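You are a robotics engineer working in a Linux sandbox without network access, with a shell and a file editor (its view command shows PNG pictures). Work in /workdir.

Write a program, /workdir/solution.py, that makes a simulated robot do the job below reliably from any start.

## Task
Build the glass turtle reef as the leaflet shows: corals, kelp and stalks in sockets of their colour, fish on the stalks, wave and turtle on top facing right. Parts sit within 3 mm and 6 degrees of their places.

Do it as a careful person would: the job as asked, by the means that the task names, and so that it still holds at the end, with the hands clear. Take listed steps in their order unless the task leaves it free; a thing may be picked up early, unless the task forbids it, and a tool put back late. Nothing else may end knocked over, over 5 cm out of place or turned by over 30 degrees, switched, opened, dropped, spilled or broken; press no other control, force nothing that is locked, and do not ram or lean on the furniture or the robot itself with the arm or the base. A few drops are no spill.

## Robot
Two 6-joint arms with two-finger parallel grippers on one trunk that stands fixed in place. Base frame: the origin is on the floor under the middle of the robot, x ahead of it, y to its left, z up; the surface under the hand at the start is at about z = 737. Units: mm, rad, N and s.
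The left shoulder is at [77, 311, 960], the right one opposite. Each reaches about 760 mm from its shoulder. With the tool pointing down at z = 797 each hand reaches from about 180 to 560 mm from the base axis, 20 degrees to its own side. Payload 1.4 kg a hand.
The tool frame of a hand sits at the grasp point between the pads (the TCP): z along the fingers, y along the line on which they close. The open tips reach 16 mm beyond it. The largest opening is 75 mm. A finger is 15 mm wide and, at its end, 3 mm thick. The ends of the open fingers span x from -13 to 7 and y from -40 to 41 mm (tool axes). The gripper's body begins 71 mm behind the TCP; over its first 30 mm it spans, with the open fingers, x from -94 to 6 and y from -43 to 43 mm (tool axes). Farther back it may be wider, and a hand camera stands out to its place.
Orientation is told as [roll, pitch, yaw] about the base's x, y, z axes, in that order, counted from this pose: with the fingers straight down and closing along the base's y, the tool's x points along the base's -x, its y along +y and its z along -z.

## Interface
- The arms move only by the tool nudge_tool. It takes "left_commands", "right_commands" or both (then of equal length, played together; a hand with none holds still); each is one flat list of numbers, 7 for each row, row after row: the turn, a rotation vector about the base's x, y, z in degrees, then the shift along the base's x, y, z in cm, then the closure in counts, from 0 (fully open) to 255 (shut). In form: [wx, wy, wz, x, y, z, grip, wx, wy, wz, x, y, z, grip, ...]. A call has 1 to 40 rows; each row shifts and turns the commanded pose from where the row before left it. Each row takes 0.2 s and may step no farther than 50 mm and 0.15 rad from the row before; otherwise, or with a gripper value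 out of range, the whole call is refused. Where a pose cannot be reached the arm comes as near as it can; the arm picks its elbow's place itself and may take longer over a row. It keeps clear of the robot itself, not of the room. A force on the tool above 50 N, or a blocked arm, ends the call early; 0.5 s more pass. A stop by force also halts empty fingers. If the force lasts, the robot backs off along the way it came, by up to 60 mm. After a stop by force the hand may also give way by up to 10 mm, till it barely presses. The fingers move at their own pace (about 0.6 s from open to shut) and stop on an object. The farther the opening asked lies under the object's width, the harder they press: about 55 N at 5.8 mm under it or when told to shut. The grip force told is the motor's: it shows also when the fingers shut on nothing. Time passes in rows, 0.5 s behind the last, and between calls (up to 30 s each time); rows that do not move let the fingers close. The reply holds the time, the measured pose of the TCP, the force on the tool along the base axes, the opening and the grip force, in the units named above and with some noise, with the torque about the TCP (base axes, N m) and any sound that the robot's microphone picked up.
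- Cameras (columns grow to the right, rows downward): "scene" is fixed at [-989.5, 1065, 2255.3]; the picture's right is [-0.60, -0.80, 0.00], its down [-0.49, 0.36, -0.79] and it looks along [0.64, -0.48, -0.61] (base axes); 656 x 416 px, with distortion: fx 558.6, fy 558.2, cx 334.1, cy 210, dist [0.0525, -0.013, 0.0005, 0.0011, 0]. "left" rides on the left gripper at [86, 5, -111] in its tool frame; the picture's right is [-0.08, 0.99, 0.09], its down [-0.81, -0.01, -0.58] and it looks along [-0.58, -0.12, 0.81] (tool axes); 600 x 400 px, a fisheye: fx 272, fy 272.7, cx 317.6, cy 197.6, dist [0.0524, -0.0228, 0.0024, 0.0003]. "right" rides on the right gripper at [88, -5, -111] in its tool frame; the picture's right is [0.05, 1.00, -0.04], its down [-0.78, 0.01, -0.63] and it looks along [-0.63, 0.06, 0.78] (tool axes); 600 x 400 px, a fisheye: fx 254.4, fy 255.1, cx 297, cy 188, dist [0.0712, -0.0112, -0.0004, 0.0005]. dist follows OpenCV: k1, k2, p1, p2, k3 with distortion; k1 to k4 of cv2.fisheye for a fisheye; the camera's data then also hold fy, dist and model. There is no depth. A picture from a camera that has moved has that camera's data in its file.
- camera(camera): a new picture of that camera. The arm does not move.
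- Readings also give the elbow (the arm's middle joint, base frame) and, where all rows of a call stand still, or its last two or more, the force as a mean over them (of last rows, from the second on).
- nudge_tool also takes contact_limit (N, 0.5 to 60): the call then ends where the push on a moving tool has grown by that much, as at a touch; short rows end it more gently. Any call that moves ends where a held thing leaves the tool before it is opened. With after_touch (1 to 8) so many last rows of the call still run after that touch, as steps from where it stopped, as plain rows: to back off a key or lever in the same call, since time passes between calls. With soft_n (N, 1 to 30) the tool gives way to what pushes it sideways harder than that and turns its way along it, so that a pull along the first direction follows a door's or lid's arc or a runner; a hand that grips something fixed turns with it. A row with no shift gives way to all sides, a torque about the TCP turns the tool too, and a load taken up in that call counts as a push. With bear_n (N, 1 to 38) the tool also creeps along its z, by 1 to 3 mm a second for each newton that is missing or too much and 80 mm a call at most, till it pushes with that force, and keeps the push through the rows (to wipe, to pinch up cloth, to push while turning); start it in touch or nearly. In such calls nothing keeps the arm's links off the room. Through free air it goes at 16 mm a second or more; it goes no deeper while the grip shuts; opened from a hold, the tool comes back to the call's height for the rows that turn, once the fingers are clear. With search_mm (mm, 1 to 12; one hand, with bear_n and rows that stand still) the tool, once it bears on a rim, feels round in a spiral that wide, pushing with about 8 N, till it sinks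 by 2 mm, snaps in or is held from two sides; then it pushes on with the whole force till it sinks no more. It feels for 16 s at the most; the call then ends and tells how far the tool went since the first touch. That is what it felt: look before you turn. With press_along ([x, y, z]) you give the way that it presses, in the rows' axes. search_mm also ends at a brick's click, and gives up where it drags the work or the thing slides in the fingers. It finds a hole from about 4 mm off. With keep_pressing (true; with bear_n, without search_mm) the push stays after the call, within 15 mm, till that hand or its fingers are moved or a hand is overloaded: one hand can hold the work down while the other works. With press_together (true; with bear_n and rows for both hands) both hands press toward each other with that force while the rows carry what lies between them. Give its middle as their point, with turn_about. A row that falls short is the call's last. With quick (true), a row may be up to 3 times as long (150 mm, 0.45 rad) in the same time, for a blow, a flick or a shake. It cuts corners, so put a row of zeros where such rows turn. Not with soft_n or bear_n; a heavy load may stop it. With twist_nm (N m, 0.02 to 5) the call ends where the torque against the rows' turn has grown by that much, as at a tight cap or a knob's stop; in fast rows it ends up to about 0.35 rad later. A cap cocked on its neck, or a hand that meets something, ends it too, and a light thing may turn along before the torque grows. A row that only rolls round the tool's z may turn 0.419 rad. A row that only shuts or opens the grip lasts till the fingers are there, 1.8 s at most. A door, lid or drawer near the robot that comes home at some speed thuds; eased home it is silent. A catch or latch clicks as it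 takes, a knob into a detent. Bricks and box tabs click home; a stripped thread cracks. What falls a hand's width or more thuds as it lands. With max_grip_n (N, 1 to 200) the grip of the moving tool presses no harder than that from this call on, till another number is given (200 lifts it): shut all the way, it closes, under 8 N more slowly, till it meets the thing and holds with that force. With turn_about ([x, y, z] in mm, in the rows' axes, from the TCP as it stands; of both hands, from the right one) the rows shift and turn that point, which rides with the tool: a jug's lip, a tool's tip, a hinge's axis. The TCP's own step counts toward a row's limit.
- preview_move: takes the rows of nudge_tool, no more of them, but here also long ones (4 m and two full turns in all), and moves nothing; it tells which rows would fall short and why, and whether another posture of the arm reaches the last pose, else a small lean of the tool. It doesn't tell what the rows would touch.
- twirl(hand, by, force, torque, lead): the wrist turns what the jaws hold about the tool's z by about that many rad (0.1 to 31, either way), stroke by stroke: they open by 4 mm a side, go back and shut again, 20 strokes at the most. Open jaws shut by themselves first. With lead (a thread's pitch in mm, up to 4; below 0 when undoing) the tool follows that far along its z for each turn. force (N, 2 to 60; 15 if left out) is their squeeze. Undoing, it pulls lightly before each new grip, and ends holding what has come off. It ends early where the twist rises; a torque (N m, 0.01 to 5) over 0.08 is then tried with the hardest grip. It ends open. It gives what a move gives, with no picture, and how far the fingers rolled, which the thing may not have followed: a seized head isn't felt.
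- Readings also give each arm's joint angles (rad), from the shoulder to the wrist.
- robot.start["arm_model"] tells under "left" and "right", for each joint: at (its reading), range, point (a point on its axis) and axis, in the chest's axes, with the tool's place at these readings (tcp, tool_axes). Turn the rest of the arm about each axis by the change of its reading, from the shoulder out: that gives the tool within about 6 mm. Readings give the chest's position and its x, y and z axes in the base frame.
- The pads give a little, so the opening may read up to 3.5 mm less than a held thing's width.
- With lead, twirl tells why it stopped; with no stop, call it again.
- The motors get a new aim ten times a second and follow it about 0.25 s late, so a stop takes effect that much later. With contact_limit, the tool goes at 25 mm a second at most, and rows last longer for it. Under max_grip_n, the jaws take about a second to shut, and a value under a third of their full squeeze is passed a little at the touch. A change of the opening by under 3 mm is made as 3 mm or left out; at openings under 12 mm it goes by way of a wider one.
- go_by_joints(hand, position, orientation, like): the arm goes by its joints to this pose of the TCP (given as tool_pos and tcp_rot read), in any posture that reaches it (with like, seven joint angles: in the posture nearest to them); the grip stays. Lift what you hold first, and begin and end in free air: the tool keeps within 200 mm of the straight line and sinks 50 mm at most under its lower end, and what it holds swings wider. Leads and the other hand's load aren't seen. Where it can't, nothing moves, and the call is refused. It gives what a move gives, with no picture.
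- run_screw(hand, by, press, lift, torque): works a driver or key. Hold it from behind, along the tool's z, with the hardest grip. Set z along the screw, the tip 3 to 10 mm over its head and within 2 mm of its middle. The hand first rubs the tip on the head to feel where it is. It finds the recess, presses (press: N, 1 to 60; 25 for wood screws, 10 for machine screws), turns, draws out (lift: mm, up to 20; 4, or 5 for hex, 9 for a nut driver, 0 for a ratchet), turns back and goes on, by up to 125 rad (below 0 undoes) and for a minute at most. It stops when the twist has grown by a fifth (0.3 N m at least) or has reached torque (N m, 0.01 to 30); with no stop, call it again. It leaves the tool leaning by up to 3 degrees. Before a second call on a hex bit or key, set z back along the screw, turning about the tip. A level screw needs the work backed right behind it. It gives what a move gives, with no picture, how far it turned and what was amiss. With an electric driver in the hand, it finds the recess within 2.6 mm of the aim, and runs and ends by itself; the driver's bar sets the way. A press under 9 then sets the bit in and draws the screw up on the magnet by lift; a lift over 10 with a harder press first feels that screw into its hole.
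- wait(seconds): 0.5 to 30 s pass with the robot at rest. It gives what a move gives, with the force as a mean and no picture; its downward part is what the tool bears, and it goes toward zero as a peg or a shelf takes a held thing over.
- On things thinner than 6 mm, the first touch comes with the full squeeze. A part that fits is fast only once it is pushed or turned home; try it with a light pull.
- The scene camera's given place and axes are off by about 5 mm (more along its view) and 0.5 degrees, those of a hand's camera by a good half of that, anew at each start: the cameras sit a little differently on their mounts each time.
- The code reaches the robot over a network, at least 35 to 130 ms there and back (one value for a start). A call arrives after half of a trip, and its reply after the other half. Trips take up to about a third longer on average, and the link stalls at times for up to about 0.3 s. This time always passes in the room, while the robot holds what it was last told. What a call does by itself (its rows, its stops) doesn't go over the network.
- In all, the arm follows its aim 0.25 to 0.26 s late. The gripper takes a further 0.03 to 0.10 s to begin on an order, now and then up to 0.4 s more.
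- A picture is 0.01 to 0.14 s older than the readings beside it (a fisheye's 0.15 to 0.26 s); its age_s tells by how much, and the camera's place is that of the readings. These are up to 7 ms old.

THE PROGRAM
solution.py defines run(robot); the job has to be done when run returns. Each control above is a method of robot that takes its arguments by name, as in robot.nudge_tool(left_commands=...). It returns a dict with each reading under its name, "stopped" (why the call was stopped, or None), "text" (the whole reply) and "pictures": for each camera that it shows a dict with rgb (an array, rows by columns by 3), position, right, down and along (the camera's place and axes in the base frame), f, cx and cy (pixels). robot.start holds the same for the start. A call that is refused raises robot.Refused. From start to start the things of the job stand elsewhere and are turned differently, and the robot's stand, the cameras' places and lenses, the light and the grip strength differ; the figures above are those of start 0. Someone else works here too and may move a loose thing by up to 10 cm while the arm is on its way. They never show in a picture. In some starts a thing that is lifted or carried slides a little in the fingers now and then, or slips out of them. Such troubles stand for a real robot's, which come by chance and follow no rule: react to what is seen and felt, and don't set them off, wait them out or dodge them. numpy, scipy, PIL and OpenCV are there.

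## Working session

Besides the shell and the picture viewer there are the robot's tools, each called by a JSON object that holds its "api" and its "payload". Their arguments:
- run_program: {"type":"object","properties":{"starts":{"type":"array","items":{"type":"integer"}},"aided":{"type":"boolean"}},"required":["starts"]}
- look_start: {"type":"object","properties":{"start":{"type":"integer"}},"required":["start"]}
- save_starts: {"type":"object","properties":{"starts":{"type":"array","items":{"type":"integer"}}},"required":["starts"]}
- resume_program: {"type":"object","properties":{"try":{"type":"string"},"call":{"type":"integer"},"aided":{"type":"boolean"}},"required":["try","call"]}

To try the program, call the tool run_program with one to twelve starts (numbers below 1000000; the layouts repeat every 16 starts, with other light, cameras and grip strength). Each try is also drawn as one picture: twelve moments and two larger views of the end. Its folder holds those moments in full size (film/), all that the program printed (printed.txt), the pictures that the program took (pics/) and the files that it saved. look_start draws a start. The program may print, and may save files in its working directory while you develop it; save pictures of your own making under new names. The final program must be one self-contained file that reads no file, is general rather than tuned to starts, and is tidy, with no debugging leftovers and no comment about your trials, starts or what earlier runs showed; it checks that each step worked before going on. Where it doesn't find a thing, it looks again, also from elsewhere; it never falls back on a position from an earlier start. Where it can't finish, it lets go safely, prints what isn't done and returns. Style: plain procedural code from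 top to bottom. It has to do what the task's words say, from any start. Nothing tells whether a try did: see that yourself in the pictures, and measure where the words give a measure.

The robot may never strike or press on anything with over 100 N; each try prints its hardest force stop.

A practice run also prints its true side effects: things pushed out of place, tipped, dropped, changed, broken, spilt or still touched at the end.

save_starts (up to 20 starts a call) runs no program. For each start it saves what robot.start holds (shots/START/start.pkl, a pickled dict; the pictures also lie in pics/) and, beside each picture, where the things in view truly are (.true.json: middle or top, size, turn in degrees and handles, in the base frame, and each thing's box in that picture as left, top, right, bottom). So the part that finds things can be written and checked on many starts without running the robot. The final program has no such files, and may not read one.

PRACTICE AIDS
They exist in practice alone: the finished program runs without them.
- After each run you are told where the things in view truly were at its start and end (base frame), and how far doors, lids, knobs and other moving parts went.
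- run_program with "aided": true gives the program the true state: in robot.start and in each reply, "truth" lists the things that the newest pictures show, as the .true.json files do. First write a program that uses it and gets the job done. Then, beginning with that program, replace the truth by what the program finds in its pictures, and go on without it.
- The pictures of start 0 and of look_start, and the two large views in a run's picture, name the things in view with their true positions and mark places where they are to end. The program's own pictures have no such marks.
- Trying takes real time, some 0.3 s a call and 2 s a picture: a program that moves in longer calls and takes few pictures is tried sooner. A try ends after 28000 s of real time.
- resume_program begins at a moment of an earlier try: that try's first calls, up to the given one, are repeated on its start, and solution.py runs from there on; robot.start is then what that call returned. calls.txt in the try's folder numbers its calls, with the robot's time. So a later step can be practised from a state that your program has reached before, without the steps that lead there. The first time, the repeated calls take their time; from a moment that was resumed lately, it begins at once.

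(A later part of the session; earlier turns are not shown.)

View /workdir/tmp/m0.png

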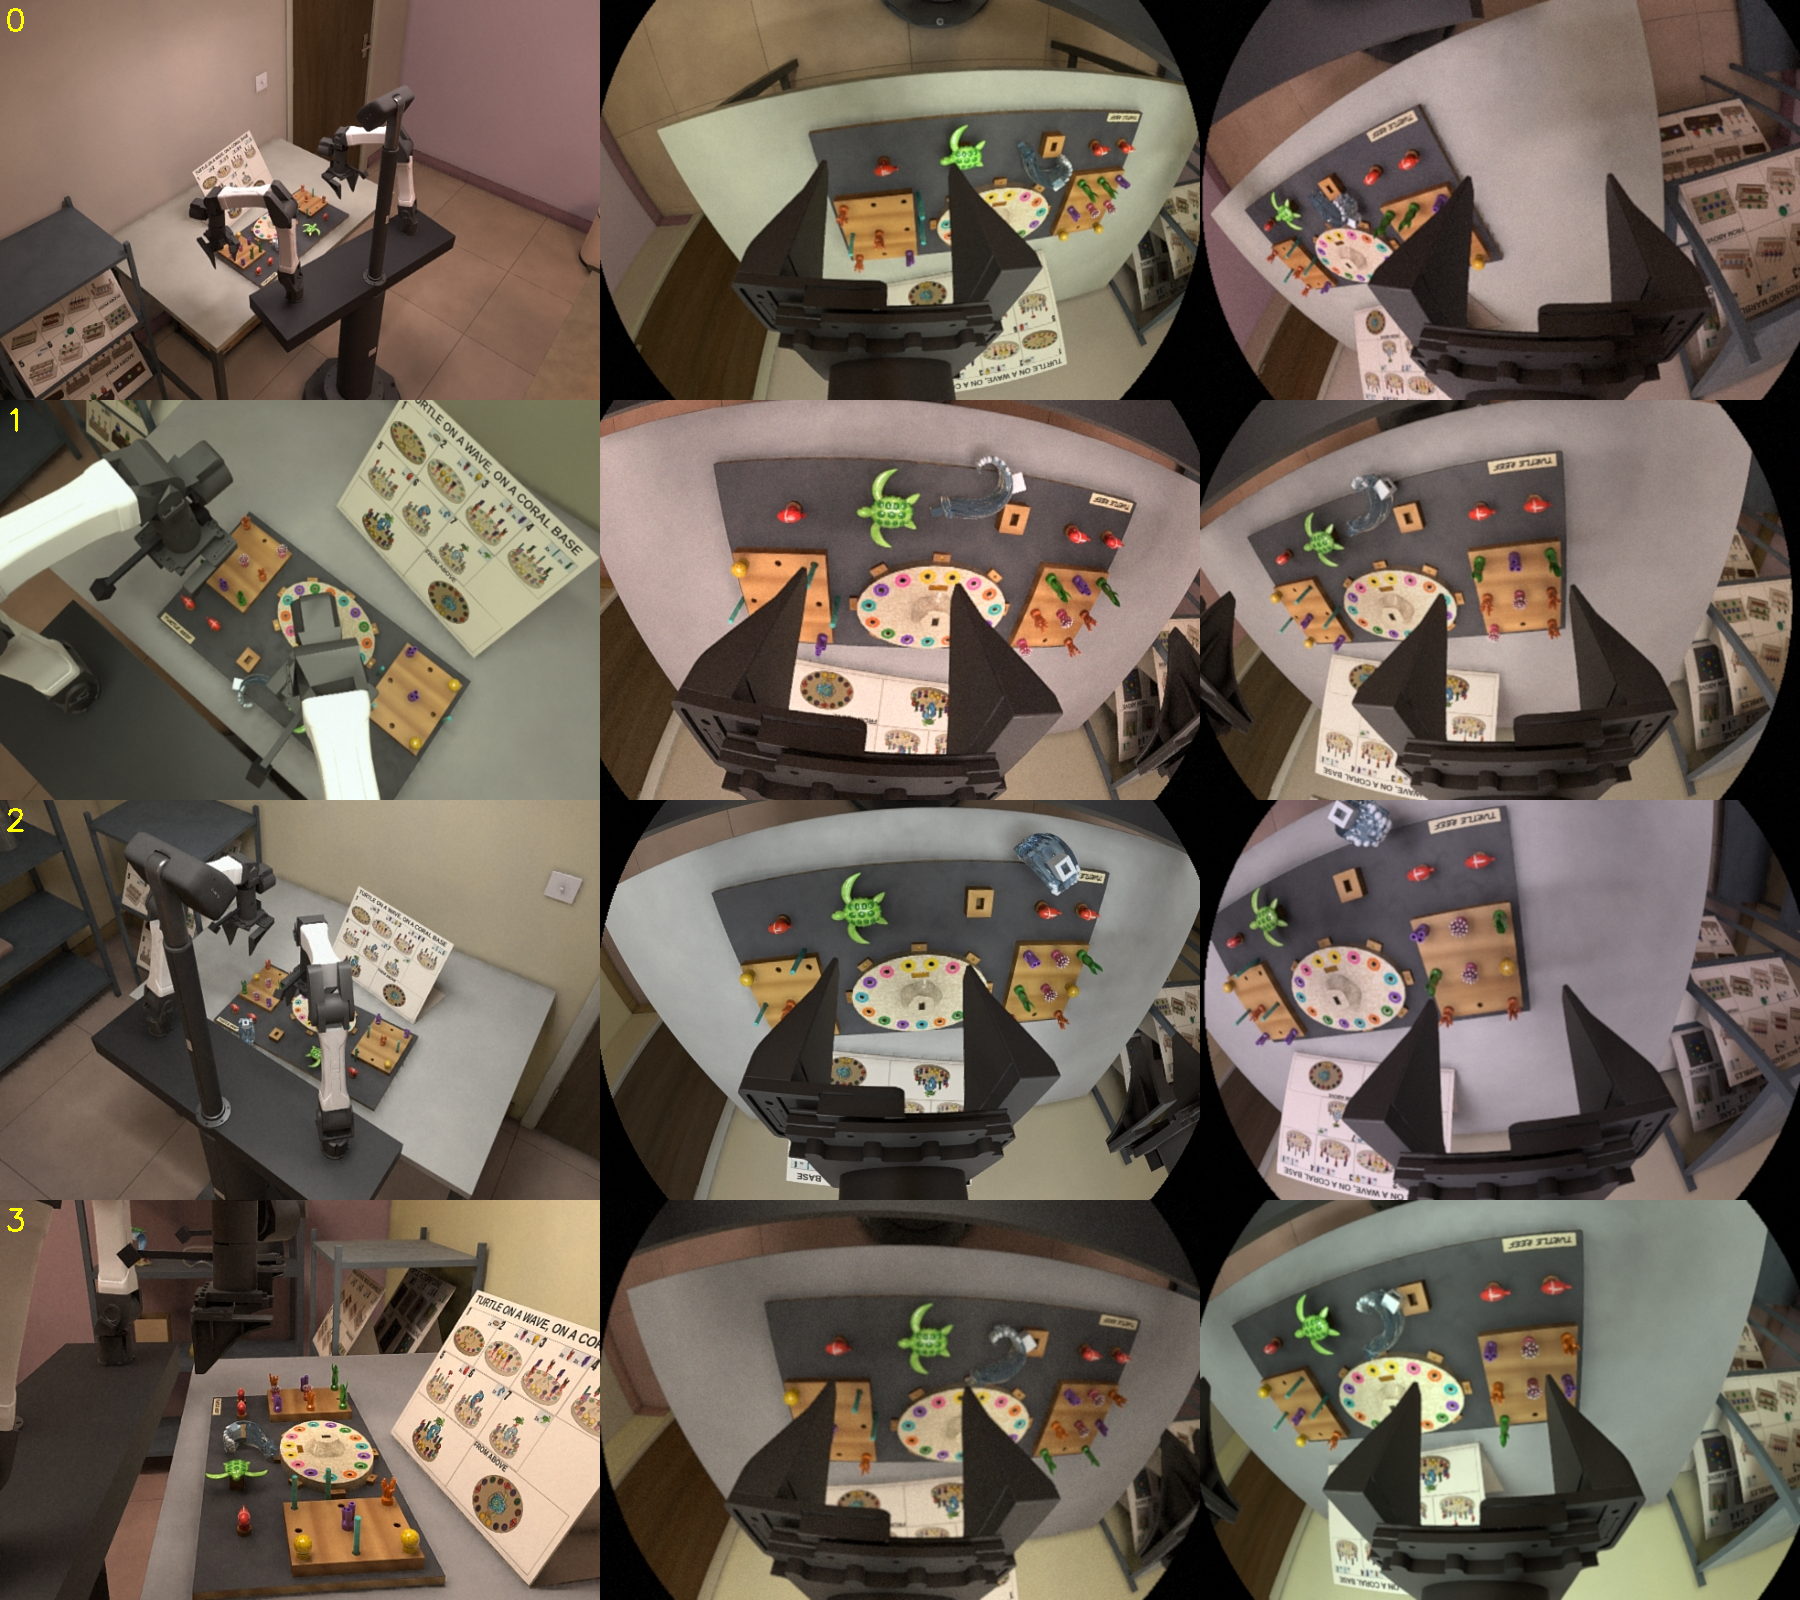

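View /workdir/tmp/m1.png

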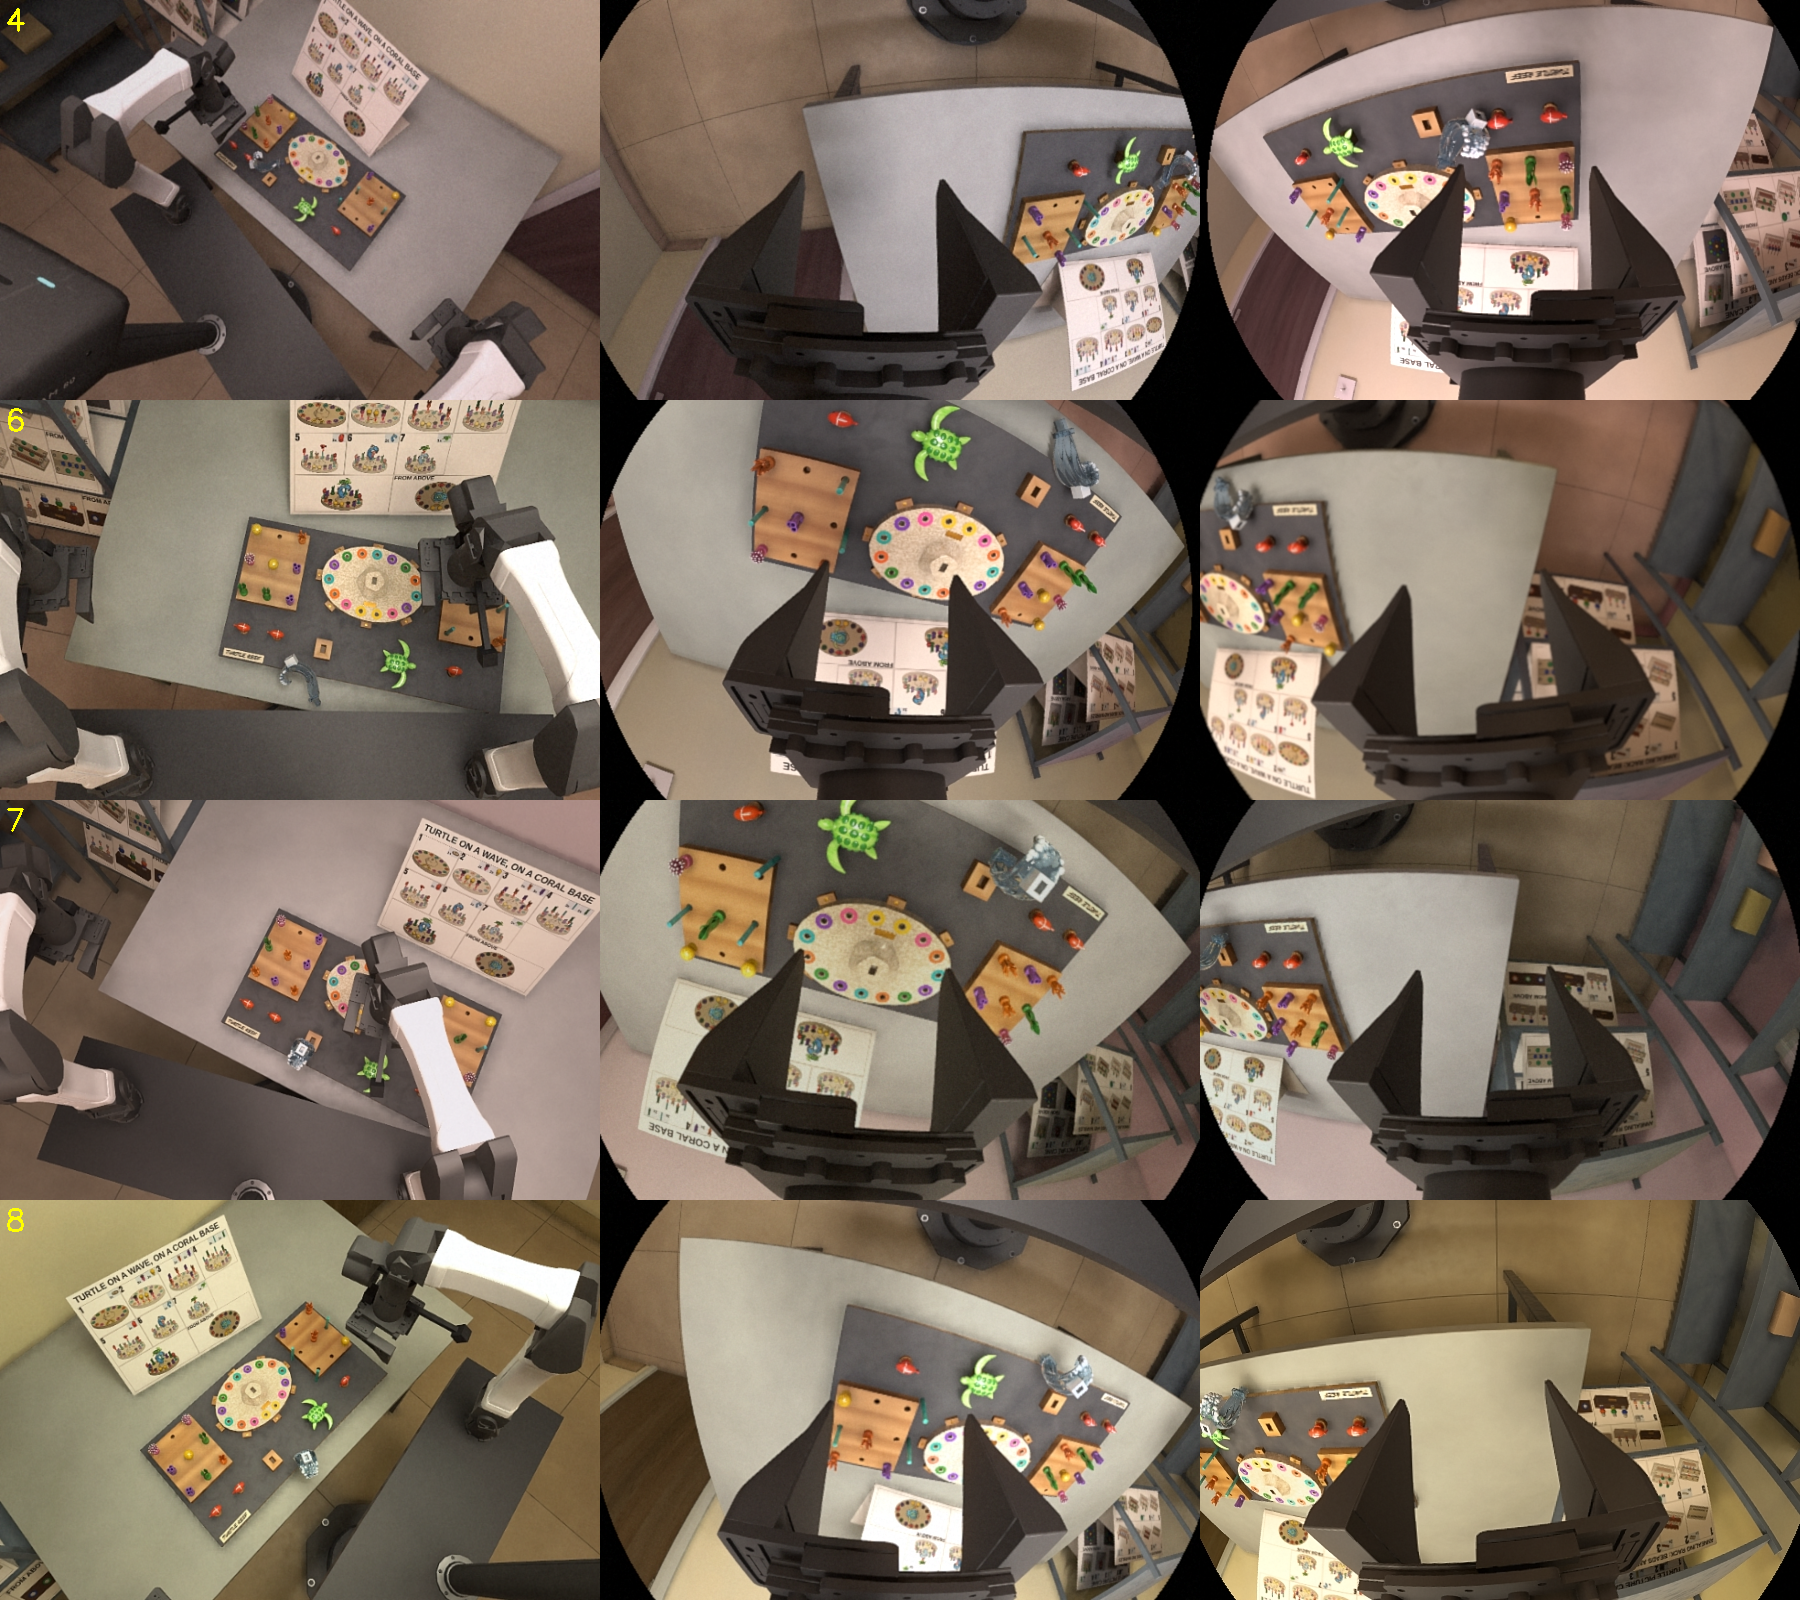

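View /workdir/tmp/m2.png

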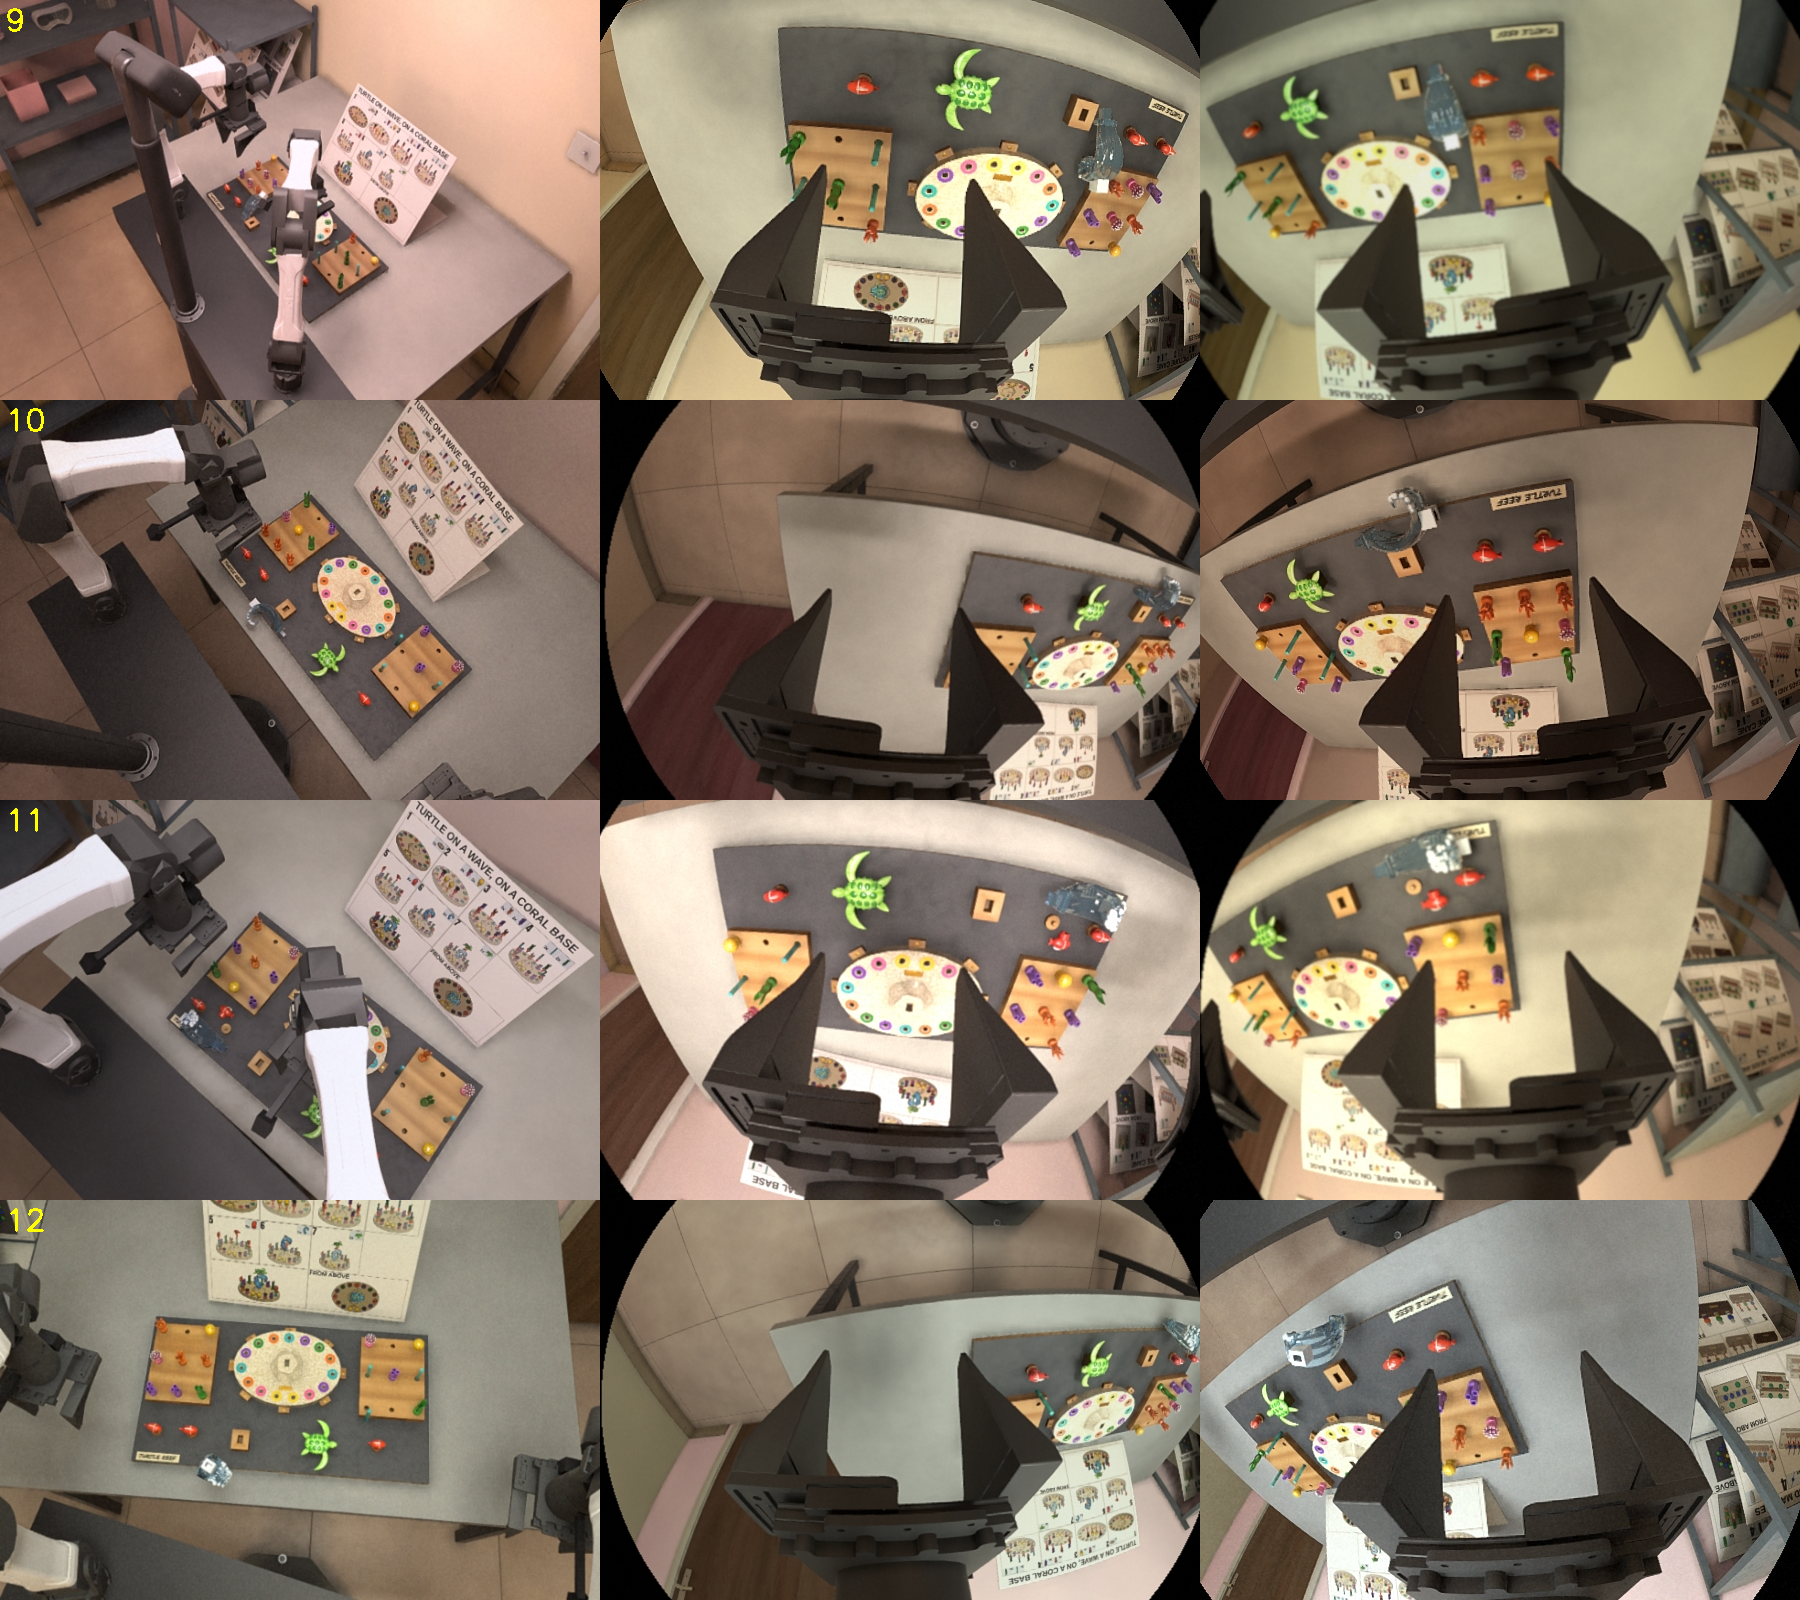

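View /workdir/tmp/m3.png

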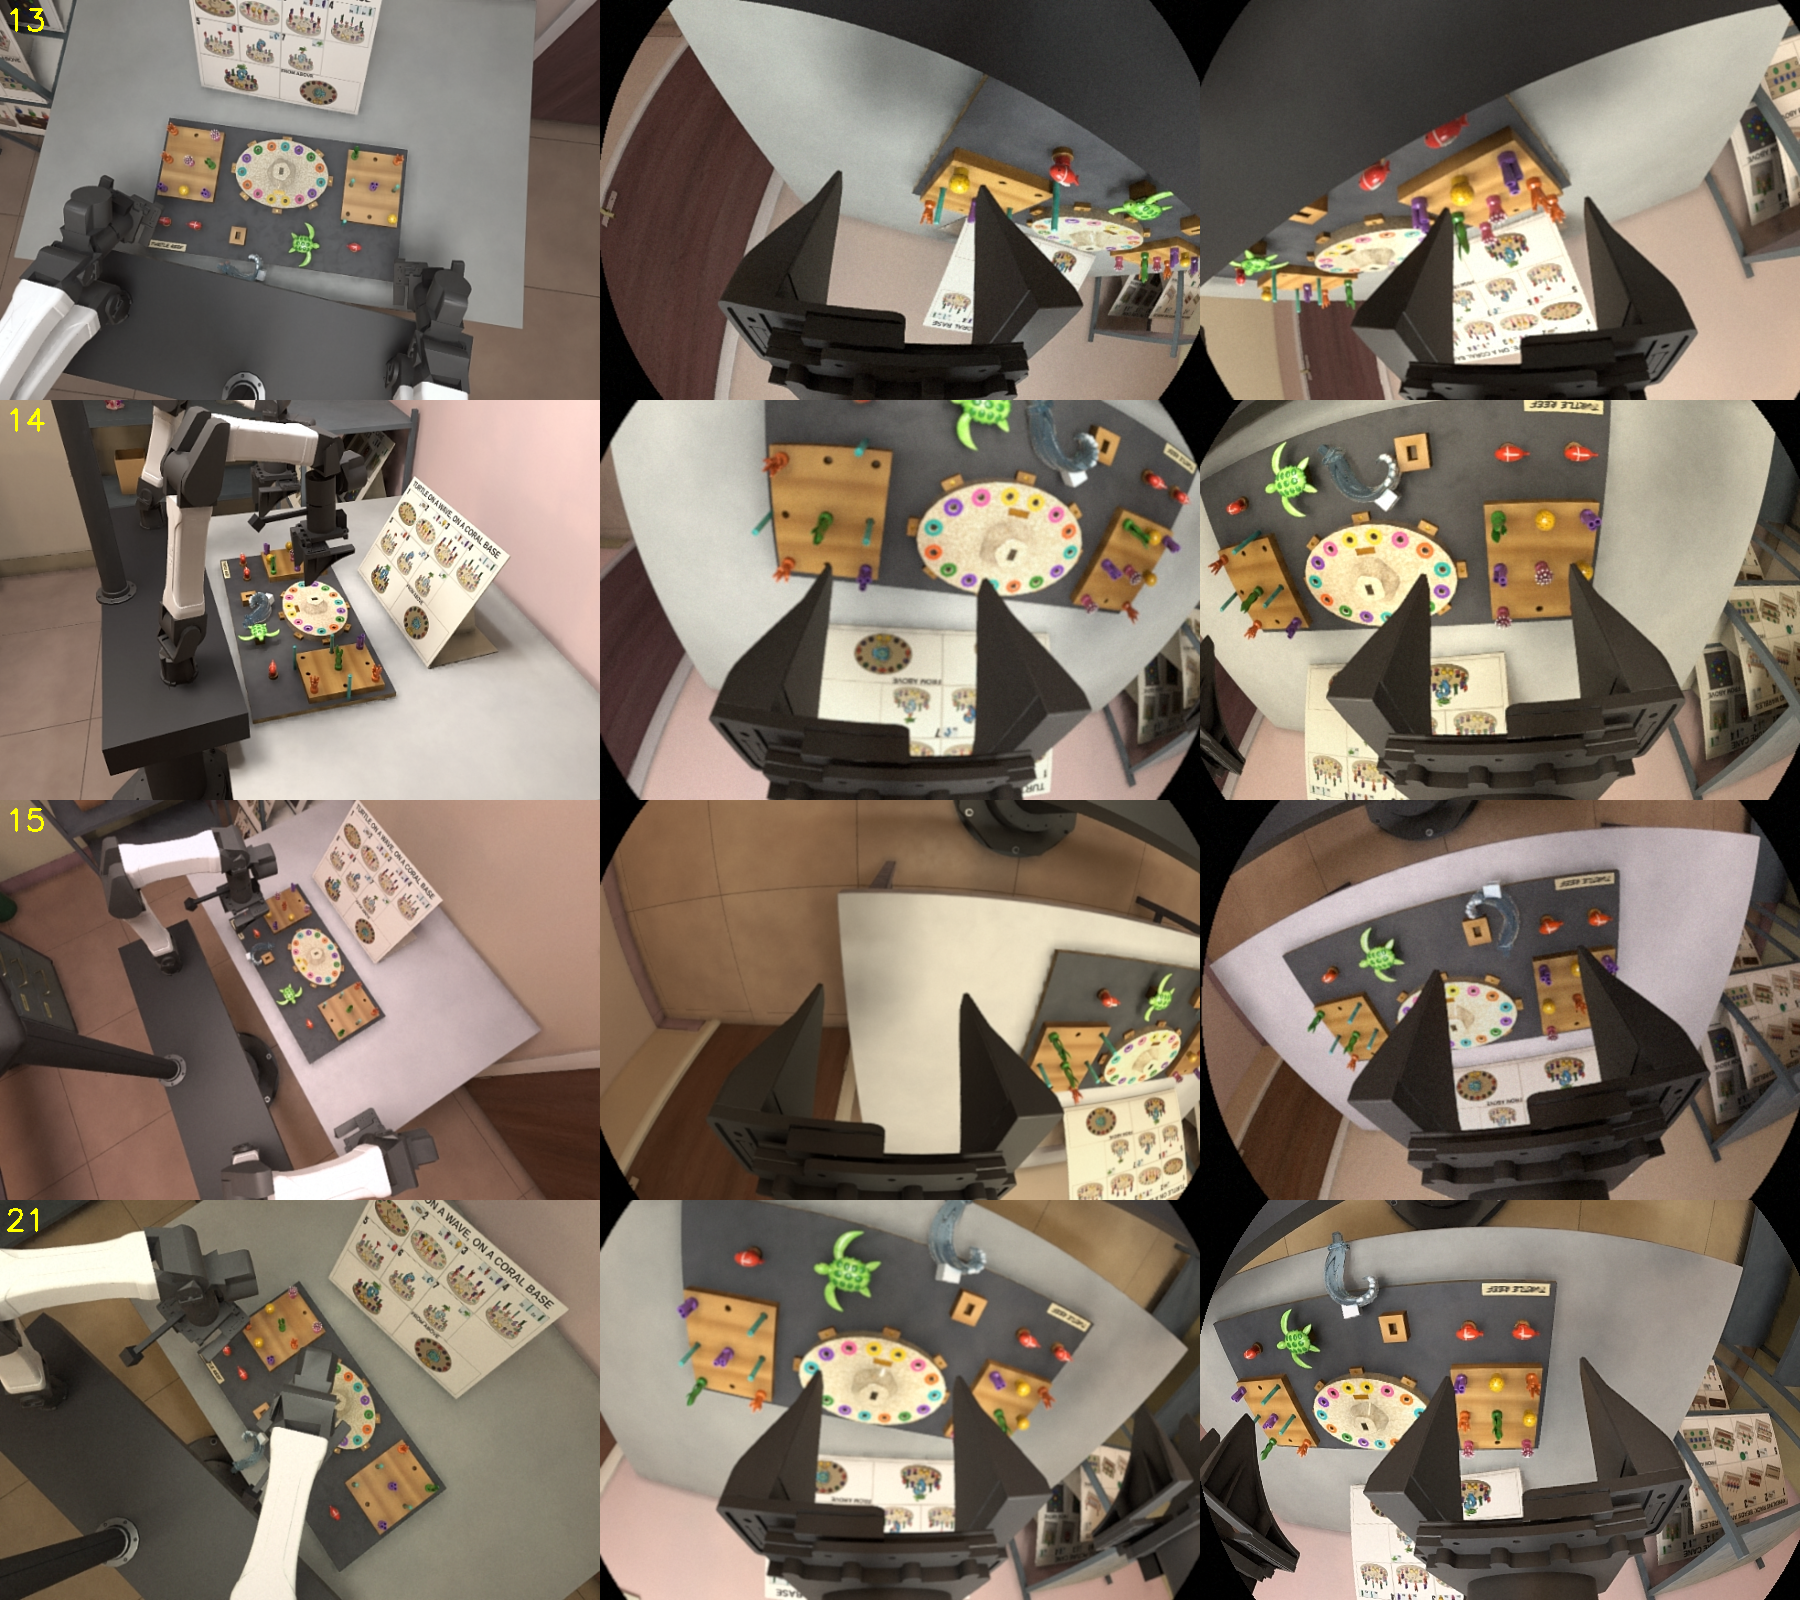

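```bash
cd /workdir; python3 -c "
import json,os,pickle
import numpy as np
np.set_printoptions(precision=2,suppress=True)
ss=[s for s in list(range(16))+[21] if os.path.exists(f'shots/{s}')]
for s in ss:
    T={}
    for c in ['scene','right','left']:
        j=json.load(open(f'shots/{s}/pics/000_{c}.true.json'))
        for t in j['things']:
            t.pop('box',None); T[json.dumps(t)]=t
    st=pickle.load(open(f'shots/{s}/start.pkl','rb'))
    print(s,len(T),sorted(set(t['name'] for t in T.values())),st['left_tool_pos'],st['right_tool_pos'],st['chest position'], st['pictures']['scene']['position'])
    if s in (3,11):
        for t in T.values(): print('   ',t)
"
```

```text
0 16 ['anemone', 'brain coral', 'fish stalk', 'kelp frond', 'little fish', 'staghorn coral', 'tube sponge'] [259.0, 467.1, 971.3] [300.3, -146.6, 972.7] [-0.1, 0.0, 960.2] [-989.5 1065.  2255.3]
1 16 ['anemone', 'brain coral', 'fish stalk', 'kelp frond', 'little fish', 'staghorn coral', 'tube sponge'] [299.0, 259.1, 979.2] [269.2, -41.9, 979.6] [-0.1, -0.0, 960.1] [ 196.6  -72.9 1734.7]
2 16 ['anemone', 'brain coral', 'fish stalk', 'kelp frond', 'little fish', 'staghorn coral', 'tube sponge'] [359.5, 250.1, 970.2] [270.8, -31.7, 970.8] [-0.0, 0.0, 960.1] [-497.  -609.  2054.6]
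3 16 ['anemone', 'brain coral', 'fish stalk', 'kelp frond', 'little fish', 'staghorn coral', 'tube sponge'] [307.3, 246.5, 980.2] [271.2, -41.5, 980.5] [0.0, 0.1, 959.9] [ 341.3 -743.4 1190.1]
    {'name': 'brain coral', 'centre': [395.0, -201.0, 783.0], 'size': [23.0, 23.0, 38.0], 'yaw': 62.0, 'tilt': 0, 'foot_top_z': [763.0, 802.0]}
    {'name': 'anemone', 'centre': [378.0, 282.0, 785.0], 'size': [22.0, 22.0, 43.0], 'yaw': 31.0, 'tilt': 0, 'foot_top_z': [763.0, 806.0]}
    {'name': 'tube sponge', 'centre': [379.0, 231.0, 787.0], 'size': [18.0, 18.0, 47.0], 'yaw': -138.0, 'tilt': 0, 'foot_top_z': [763.0, 810.0]}
    {'name': 'fish stalk', 'centre': [461.0, -199.0, 793.0], 'size': [8.0, 8.0, 63.0], 'yaw': -167.0, 'tilt': 0, 'foot_top_z': [762.0, 824.0]}
    {'name': 'staghorn coral', 'centre': [376.0, 332.0, 788.0], 'size': [20.0, 20.0, 48.0], 'yaw': 24.0, 'tilt': 0, 'foot_top_z': [763.0, 812.0]}
    {'name': 'kelp frond', 'centre': [512.0, 236.0, 798.0], 'size': [17.0, 17.0, 69.0], 'yaw': -22.0, 'tilt': 0, 'foot_top_z': [763.0, 833.0]}
    {'name': 'tube sponge', 'centre': [442.0, 334.0, 787.0], 'size': [18.0, 18.0, 47.0], 'yaw': -27.0, 'tilt': 0, 'foot_top_z': [763.0, 810.0]}
    {'name': 'fish stalk', 'centre': [441.0, -79.0, 790.0], 'size': [8.0, 8.0, 63.0], 'yaw': 140.0, 'tilt': 0, 'foot_top_z': [759.0, 821.0]}
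    {'name': 'staghorn coral', 'centre': [446.0, 233.0, 788.0], 'size': [20.0, 20.0, 48.0], 'yaw': 92.0, 'tilt': 0, 'foot_top_z': [763.0, 812.0]}
    {'name': 'kelp frond', 'centre': [509.0, 337.0, 798.0], 'size': [17.0, 17.0, 69.0], 'yaw': -169.0, 'tilt': 0, 'foot_top_z': [763.0, 833.0]}
    {'name': 'tube sponge', 'centre': [459.0, -149.0, 787.0], 'size': [18.0, 18.0, 47.0], 'yaw': 21.0, 'tilt': 0, 'foot_top_z': [763.0, 810.0]}
    {'name': 'fish stalk', 'centre': [391.0, -101.0, 793.0], 'size': [8.0, 8.0, 63.0], 'yaw': 98.0, 'tilt': 0, 'foot_top_z': [762.0, 824.0]}
    {'name': 'staghorn coral', 'centre': [524.0, -97.0, 788.0], 'size': [20.0, 20.0, 48.0], 'yaw': -171.0, 'tilt': 0, 'foot_top_z': [763.0, 812.0]}
    {'name': 'anemone', 'centre': [444.0, 284.0, 785.0], 'size': [22.0, 22.0, 43.0], 'yaw': 102.0, 'tilt': 0, 'foot_top_z': [763.0, 806.0]}
    {'name': 'brain coral', 'centre': [527.0, -197.0, 783.0], 'size': [23.0, 23.0, 38.0], 'yaw': 169.0, 'tilt': 0, 'foot_top_z': [763.0, 802.0]}
    {'name': 'little fish', 'centre': [305.0, 317.0, 779.0], 'size': [34.0, 15.0, 26.0], 'yaw': -88.0, 'tilt': 0, 'foot_top_z': [766.0, 792.0]}
4 16 ['anemone', 'brain coral', 'fish stalk', 'kelp frond', 'little fish', 'staghorn coral', 'tube sponge'] [255.9, 378.1, 967.3] [315.2, -348.0, 965.4] [0.1, 0.0, 960.1] [ 147.2 -132.9 1765.2]
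6 16 ['anemone', 'brain coral', 'fish stalk', 'kelp frond', 'little fish', 'staghorn coral', 'tube sponge'] [294.4, 408.9, 964.9] [318.4, -231.9, 966.8] [0.0, -0.0, 960.0] [ 106.5   31.2 1824.2]
7 16 ['anemone', 'brain coral', 'fish stalk', 'kelp frond', 'little fish', 'staghorn coral', 'tube sponge'] [274.2, 441.9, 970.4] [298.9, -148.3, 971.6] [0.2, 0.2, 960.0] [ 144.1  -64.8 1856.4]
8 16 ['anemone', 'brain coral', 'fish stalk', 'kelp frond', 'little fish', 'staghorn coral', 'tube sponge'] [295.5, 405.8, 977.7] [301.1, -255.3, 1024.7] [-0.2, 0.0, 959.9] [ 233.8  204.4 1777.9]
9 16 ['anemone', 'brain coral', 'fish stalk', 'kelp frond', 'little fish', 'staghorn coral', 'tube sponge'] [269.1, 288.4, 1023.5] [272.5, -10.7, 983.5] [-0.0, -0.1, 960.1] [-260.7 -780.3 2055.2]
10 16 ['anemone', 'brain coral', 'fish stalk', 'kelp frond', 'little fish', 'staghorn coral', 'tube sponge'] [317.7, 233.0, 970.2] [289.9, -416.8, 969.4] [0.1, -0.1, 960.1] [ 189.6 -246.  1772.4]
11 16 ['anemone', 'brain coral', 'fish stalk', 'kelp frond', 'little fish', 'staghorn coral', 'tube sponge'] [287.3, 272.6, 984.2] [272.8, -13.4, 985.1] [-0.1, 0.1, 959.8] [ 190.9  -88.  1731.5]
    {'name': 'brain coral', 'centre': [355.0, 212.0, 787.0], 'size': [23.0, 23.0, 38.0], 'yaw': 118.0, 'tilt': 0, 'foot_top_z': [768.0, 806.0]}
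    {'name': 'anemone', 'centre': [488.0, 166.0, 789.0], 'size': [22.0, 22.0, 42.0], 'yaw': 23.0, 'tilt': 0, 'foot_top_z': [768.0, 810.0]}
    {'name': 'tube sponge', 'centre': [419.0, 263.0, 791.0], 'size': [18.0, 17.0, 46.0], 'yaw': -170.0, 'tilt': 0, 'foot_top_z': [768.0, 814.0]}
    {'name': 'fish stalk', 'centre': [435.0, -265.0, 797.0], 'size': [8.0, 8.0, 62.0], 'yaw': 179.0, 'tilt': 0, 'foot_top_z': [766.0, 828.0]}
    {'name': 'staghorn coral', 'centre': [498.0, -164.0, 792.0], 'size': [20.0, 20.0, 48.0], 'yaw': -177.0, 'tilt': 0, 'foot_top_z': [768.0, 816.0]}
    {'name': 'kelp frond', 'centre': [353.0, 261.0, 802.0], 'size': [17.0, 17.0, 69.0], 'yaw': 9.0, 'tilt': 0, 'foot_top_z': [768.0, 836.0]}
    {'name': 'tube sponge', 'centre': [422.0, 163.0, 791.0], 'size': [18.0, 17.0, 46.0], 'yaw': 160.0, 'tilt': 0, 'foot_top_z': [768.0, 814.0]}
    {'name': 'fish stalk', 'centre': [446.0, -143.0, 794.0], 'size': [8.0, 8.0, 62.0], 'yaw': 115.0, 'tilt': 0, 'foot_top_z': [763.0, 825.0]}
    {'name': 'staghorn coral', 'centre': [420.0, 214.0, 792.0], 'size': [20.0, 20.0, 48.0], 'yaw': -67.0, 'tilt': 0, 'foot_top_z': [768.0, 816.0]}
    {'name': 'kelp frond', 'centre': [433.0, -215.0, 802.0], 'size': [17.0, 17.0, 69.0], 'yaw': 37.0, 'tilt': 0, 'foot_top_z': [768.0, 836.0]}
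    {'name': 'tube sponge', 'centre': [356.0, 162.0, 791.0], 'size': [18.0, 17.0, 46.0], 'yaw': 58.0, 'tilt': 0, 'foot_top_z': [768.0, 814.0]}
    {'name': 'fish stalk', 'centre': [366.0, -167.0, 797.0], 'size': [8.0, 8.0, 62.0], 'yaw': -67.0, 'tilt': 0, 'foot_top_z': [766.0, 828.0]}
    {'name': 'staghorn coral', 'centre': [485.0, 265.0, 792.0], 'size': [20.0, 20.0, 48.0], 'yaw': -107.0, 'tilt': 0, 'foot_top_z': [768.0, 816.0]}
    {'name': 'anemone', 'centre': [501.0, -263.0, 789.0], 'size': [22.0, 22.0, 42.0], 'yaw': -48.0, 'tilt': 0, 'foot_top_z': [768.0, 810.0]}
    {'name': 'brain coral', 'centre': [369.0, -267.0, 787.0], 'size': [23.0, 23.0, 38.0], 'yaw': 97.0, 'tilt': 0, 'foot_top_z': [768.0, 806.0]}
    {'name': 'little fish', 'centre': [283.0, 247.0, 783.0], 'size': [34.0, 15.0, 25.0], 'yaw': -88.0, 'tilt': 0, 'foot_top_z': [770.0, 796.0]}
12 16 ['anemone', 'brain coral', 'fish stalk', 'kelp frond', 'little fish', 'staghorn coral', 'tube sponge'] [276.4, 416.8, 975.3] [315.1, -348.7, 973.3] [-0.2, 0.1, 959.9] [ 159.8  -23.  1775. ]
13 16 ['anemone', 'brain coral', 'fish stalk', 'kelp frond', 'little fish', 'staghorn coral', 'tube sponge'] [241.4, 311.4, 873.5] [241.5, -314.7, 874.1] [0.1, 0.1, 960.0] [ 201.5  -81.2 1744.1]
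14 16 ['anemone', 'brain coral', 'fish stalk', 'kelp frond', 'little fish', 'staghorn coral', 'tube sponge'] [319.0, 97.6, 971.1] [336.3, -205.8, 971.1] [0.2, 0.1, 960.0] [   59.4 -1053.   1543.9]
15 16 ['anemone', 'brain coral', 'fish stalk', 'kelp frond', 'little fish', 'staghorn coral', 'tube sponge'] [289.3, 267.9, 1008.0] [302.7, -384.6, 967.5] [0.1, -0.1, 960.1] [ 239.1 -211.6 1783.9]
21 16 ['anemone', 'brain coral', 'fish stalk', 'kelp frond', 'little fish', 'staghorn coral', 'tube sponge'] [316.3, 106.4, 974.2] [301.2, -143.3, 974.0] [0.0, 0.2, 960.3] [ 279.6 -185.6 1726.5]
```

```bash
cd /workdir; python3 --version; pip list 2>/dev/null | head -40; which gcc g++ cc; df -h /workdir | tail -1; lscpu | grep -E "Model name|Flags" | cut -c1-200
cat > solution.py <<'EOF'
import numpy as np, pickle, time, os, sys
from scipy.spatial.transform import Rotation as Rot
def run(robot):
    print(os.getcwd(), sys.version, [a for a in dir(robot) if not a.startswith('_')])
    log=[]
    def show(r,h='left'):
        print(r['time_s'],r[h+'_tool_pos'],r[h+'_tcp_rot'],r[h+'_wrist_force'],r[h+'_opening'],r[h+'_joint angles'],r['stopped'],list(r['pictures'].keys()))
    show(robot.start)
    t=time.time()
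    r=robot.nudge_tool(left_commands=[0,0,0,0,0,0,0]*2); show(r); print(time.time()-t); print(r['text']); print(r.keys())
    r=robot.nudge_tool(left_commands=[0,0,0,0,0,0,0]*2); show(r)
    for k in range(3):
        r=robot.nudge_tool(left_commands=[0,0,0,1,0,0,0]*2); show(r)
    for k in range(8):
        r=robot.nudge_tool(left_commands=[0,0,0,-0.1,0,0,0]); show(r)
    for k in range(8):
        r=robot.nudge_tool(left_commands=[0,0,0,0,0.1,0,0]); show(r)
    for k in range(8):
        r=robot.nudge_tool(left_commands=[0,0,0,0,0,-0.1,0]); show(r)
    for k in range(8):
        r=robot.nudge_tool(left_commands=[0,0,0,0,0,0.1,0]); show(r)
    print(time.time()-t)
    r=robot.camera(camera='left'); print(r['text']); print(r.keys()); print(time.time()-t)
    print({k:v for k,v in r['pictures']['left'].items() if k!='rgb'})
    print(r.get('truth'))
    r=robot.preview_move(left_commands=[0,0,0,50,0,0,0]); print(r['text'], r.keys())
    r=robot.preview_move(left_commands=[0,-90,0,10,0,0,0]); print(r['text'])
    r=robot.wait(seconds=1); print(r['text'])
EOF
```

```text
Python 3.13.15
/dev/vda        252G  1.4G   80G   2% /which: no gcc in (/usr/local/sbin:/usr/local/bin:/usr/sbin:/usr/bin:/sbin:/bin)
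which: no g++ in (/usr/local/sbin:/usr/local/bin:/usr/sbin:/usr/bin:/sbin:/bin)
which: no cc in (/usr/local/sbin:/usr/local/bin:/usr/sbin:/usr/bin:/sbin:/bin)
bash: lscpu: command not found
```

{"api": "run_program", "payload": {"starts": [1], "aided": true}}

```text
start 1: the program ran to its end; ended at 34 s after 41 calls; force stops 0; side effects: none; picture: runs/004_start1/film.png
truly, at the start (base frame, mm): brain coral middle [506.0, -209.0, 781.0], turned 161.0 degrees; anemone middle [501.0, 212.0, 783.0], turned 122.0 degrees; tube sponge middle [505.0, -112.0, 785.0], turned -31.0 degrees; fish stalk middle [444.0, -231.0, 788.0], turned 149.0 degrees; staghorn coral middle [437.0, 210.0, 786.0], turned -123.0 degrees; kelp frond middle [371.0, 308.0, 796.0], turned 36.0 degrees; tube sponge middle [372.0, 259.0, 785.0], turned 69.0 degrees; fish stalk middle [438.0, -87.0, 788.0], turned 49.0 degrees; staghorn coral middle [500.0, 309.0, 786.0], turned -28.0 degrees; kelp frond middle [372.0, 210.0, 796.0], turned 154.0 degrees; tube sponge middle [441.0, -162.0, 785.0], turned 26.0 degrees; fish stalk middle [376.0, -113.0, 791.0], turned 30.0 degrees; staghorn coral middle [436.0, 309.0, 786.0], turned 160.0 degrees; anemone middle [436.0, 260.0, 783.0], turned 40.0 degrees; brain coral middle [377.0, -211.0, 781.0], turned 28.0 degrees; little fish middle [302.0, 295.0, 778.0], turned -89.0 degrees
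truly, at the end (base frame, mm): brain coral middle [506.0, -209.0, 781.0], turned 161.0 degrees; anemone middle [501.0, 212.0, 783.0], turned 122.0 degrees; tube sponge middle [505.0, -112.0, 785.0], turned -31.0 degrees; fish stalk middle [444.0, -231.0, 788.0], turned 149.0 degrees; staghorn coral middle [437.0, 210.0, 786.0], turned -123.0 degrees; kelp frond middle [371.0, 308.0, 796.0], turned 36.0 degrees; tube sponge middle [372.0, 259.0, 785.0], turned 69.0 degrees; fish stalk middle [438.0, -87.0, 788.0], turned 49.0 degrees; staghorn coral middle [500.0, 309.0, 786.0], turned -28.0 degrees; kelp frond middle [372.0, 210.0, 796.0], turned 154.0 degrees; tube sponge middle [441.0, -162.0, 785.0], turned 26.0 degrees; fish stalk middle [376.0, -113.0, 791.0], turned 30.0 degrees; staghorn coral middle [436.0, 309.0, 786.0], turned 160.0 degrees; anemone middle [436.0, 260.0, 783.0], turned 40.0 degrees; brain coral middle [377.0, -211.0, 781.0], turned 28.0 degrees; little fish middle [302.0, 295.0, 778.0], turned -89.0 degrees
.0, 'tilt': 0, 'foot_top_z': [763.0, 830.0]}, {'name': 'tube sponge', 'centre': [372.0, 259.0, 785.0], 'size': [18.0, 17.0, 45.0], 'yaw': 69.0, 'tilt': 0, 'foot_top_z': [763.0, 808.0]}, {'name': 'fish stalk', 'centre': [438.0, -87.0, 788.0], 'size': [7.0, 7.0, 61.0], 'yaw': 49.0, 'tilt': 0, 'foot_top_z': [758.0, 819.0]}, {'name': 'staghorn coral', 'centre': [500.0, 309.0, 786.0], 'size': [19.0, 19.0, 47.0], 'yaw': -28.0, 'tilt': 0, 'foot_top_z': [763.0, 810.0]}, {'name': 'kelp frond', 'centre': [372.0, 210.0, 796.0], 'size': [17.0, 17.0, 67.0], 'yaw': 154.0, 'tilt': 0, 'foot_top_z': [763.0, 830.0]}, {'name': 'tube sponge', 'centre': [441.0, -162.0, 785.0], 'size': [18.0, 17.0, 45.0], 'yaw': 26.0, 'tilt': 0, 'foot_top_z': [763.0, 808.0]},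 {'name': 'fish stalk', 'centre': [376.0, -113.0, 791.0], 'size': [7.0, 7.0, 61.0], 'yaw': 30.0, 'tilt': 0, 'foot_top_z': [761.0, 822.0]}, {'name': 'staghorn coral', 'centre': [436.0, 309.0, 786.0], 'size': [19.0, 19.0, 47.0], 'yaw': 160.0, 'tilt': 0, 'foot_top_z': [763.0, 810.0]}, {'name': 'anemone', 'centre': [436.0, 260.0, 783.0], 'size': [21.0, 21.0, 42.0], 'yaw': 40.0, 'tilt': 0, 'foot_top_z': [763.0, 804.0]}, {'name': 'brain coral', 'centre': [377.0, -211.0, 781.0], 'size': [22.0, 22.0, 37.0], 'yaw': 28.0, 'tilt': 0, 'foot_top_z': [763.0, 800.0]}, {'name': 'little fish', 'centre': [302.0, 295.0, 778.0], 'size': [33.0, 14.0, 25.0], 'yaw': -89.0, 'tilt': 0, 'foot_top_z': [765.0, 790.0]}]
left hand would fall short: row 1 (row 1: joint 4 at its end (1 is at the shoulder); short by 406.0 mm and 0.0 rad; no clear posture reaches the last pose from here) dict_keys(['stopped', 'text', 'left hand would fall short', 'truth', 'pictures'])
every row is in reach
time_s: 33.9
left_tool_pos: [351.6, 267.1, 977.3]
left_tcp_rot: [0.005, -0.002, -0.002]
left_wrist_force: [-0.3, -0.5, -0.6]
left_mean force: [-0.83, -0.15, -0.83]
left_wrist_torque: [0.01, -0.03, 0.03]
left_opening: 75.0
left_grasp_force: 0.1
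left_joint angles: [0.099, 0.246, 0.0, 1.557, 1.335, 1.576, 0.099]
left_elbow: [144.0, 291.9, 1216.0]
right_tool_pos: [269.1, -41.9, 979.7]
right_tcp_rot: [0.005, 0.002, 0.005]
right_wrist_force: [-0.3, 0.2, 0.7]
right_mean force: [0.03, 0.0, -0.01]
right_wrist_torque: [0.02, -0.01, 0.01]
right_opening: 75.0
right_grasp_force: 0.1
right_joint angles: [0.792, 0.346, 0.0, 1.421, 1.374, 1.566, 0.787]
right_elbow: [136.9, -222.0, 1208.1]
chest position: [-0.1, -0.0, 960.1]
chest axes: [[1.0, 0.0, 0.0], [0.0, 1.0, 0.0], [0.0, 0.0, 1.0]]
```

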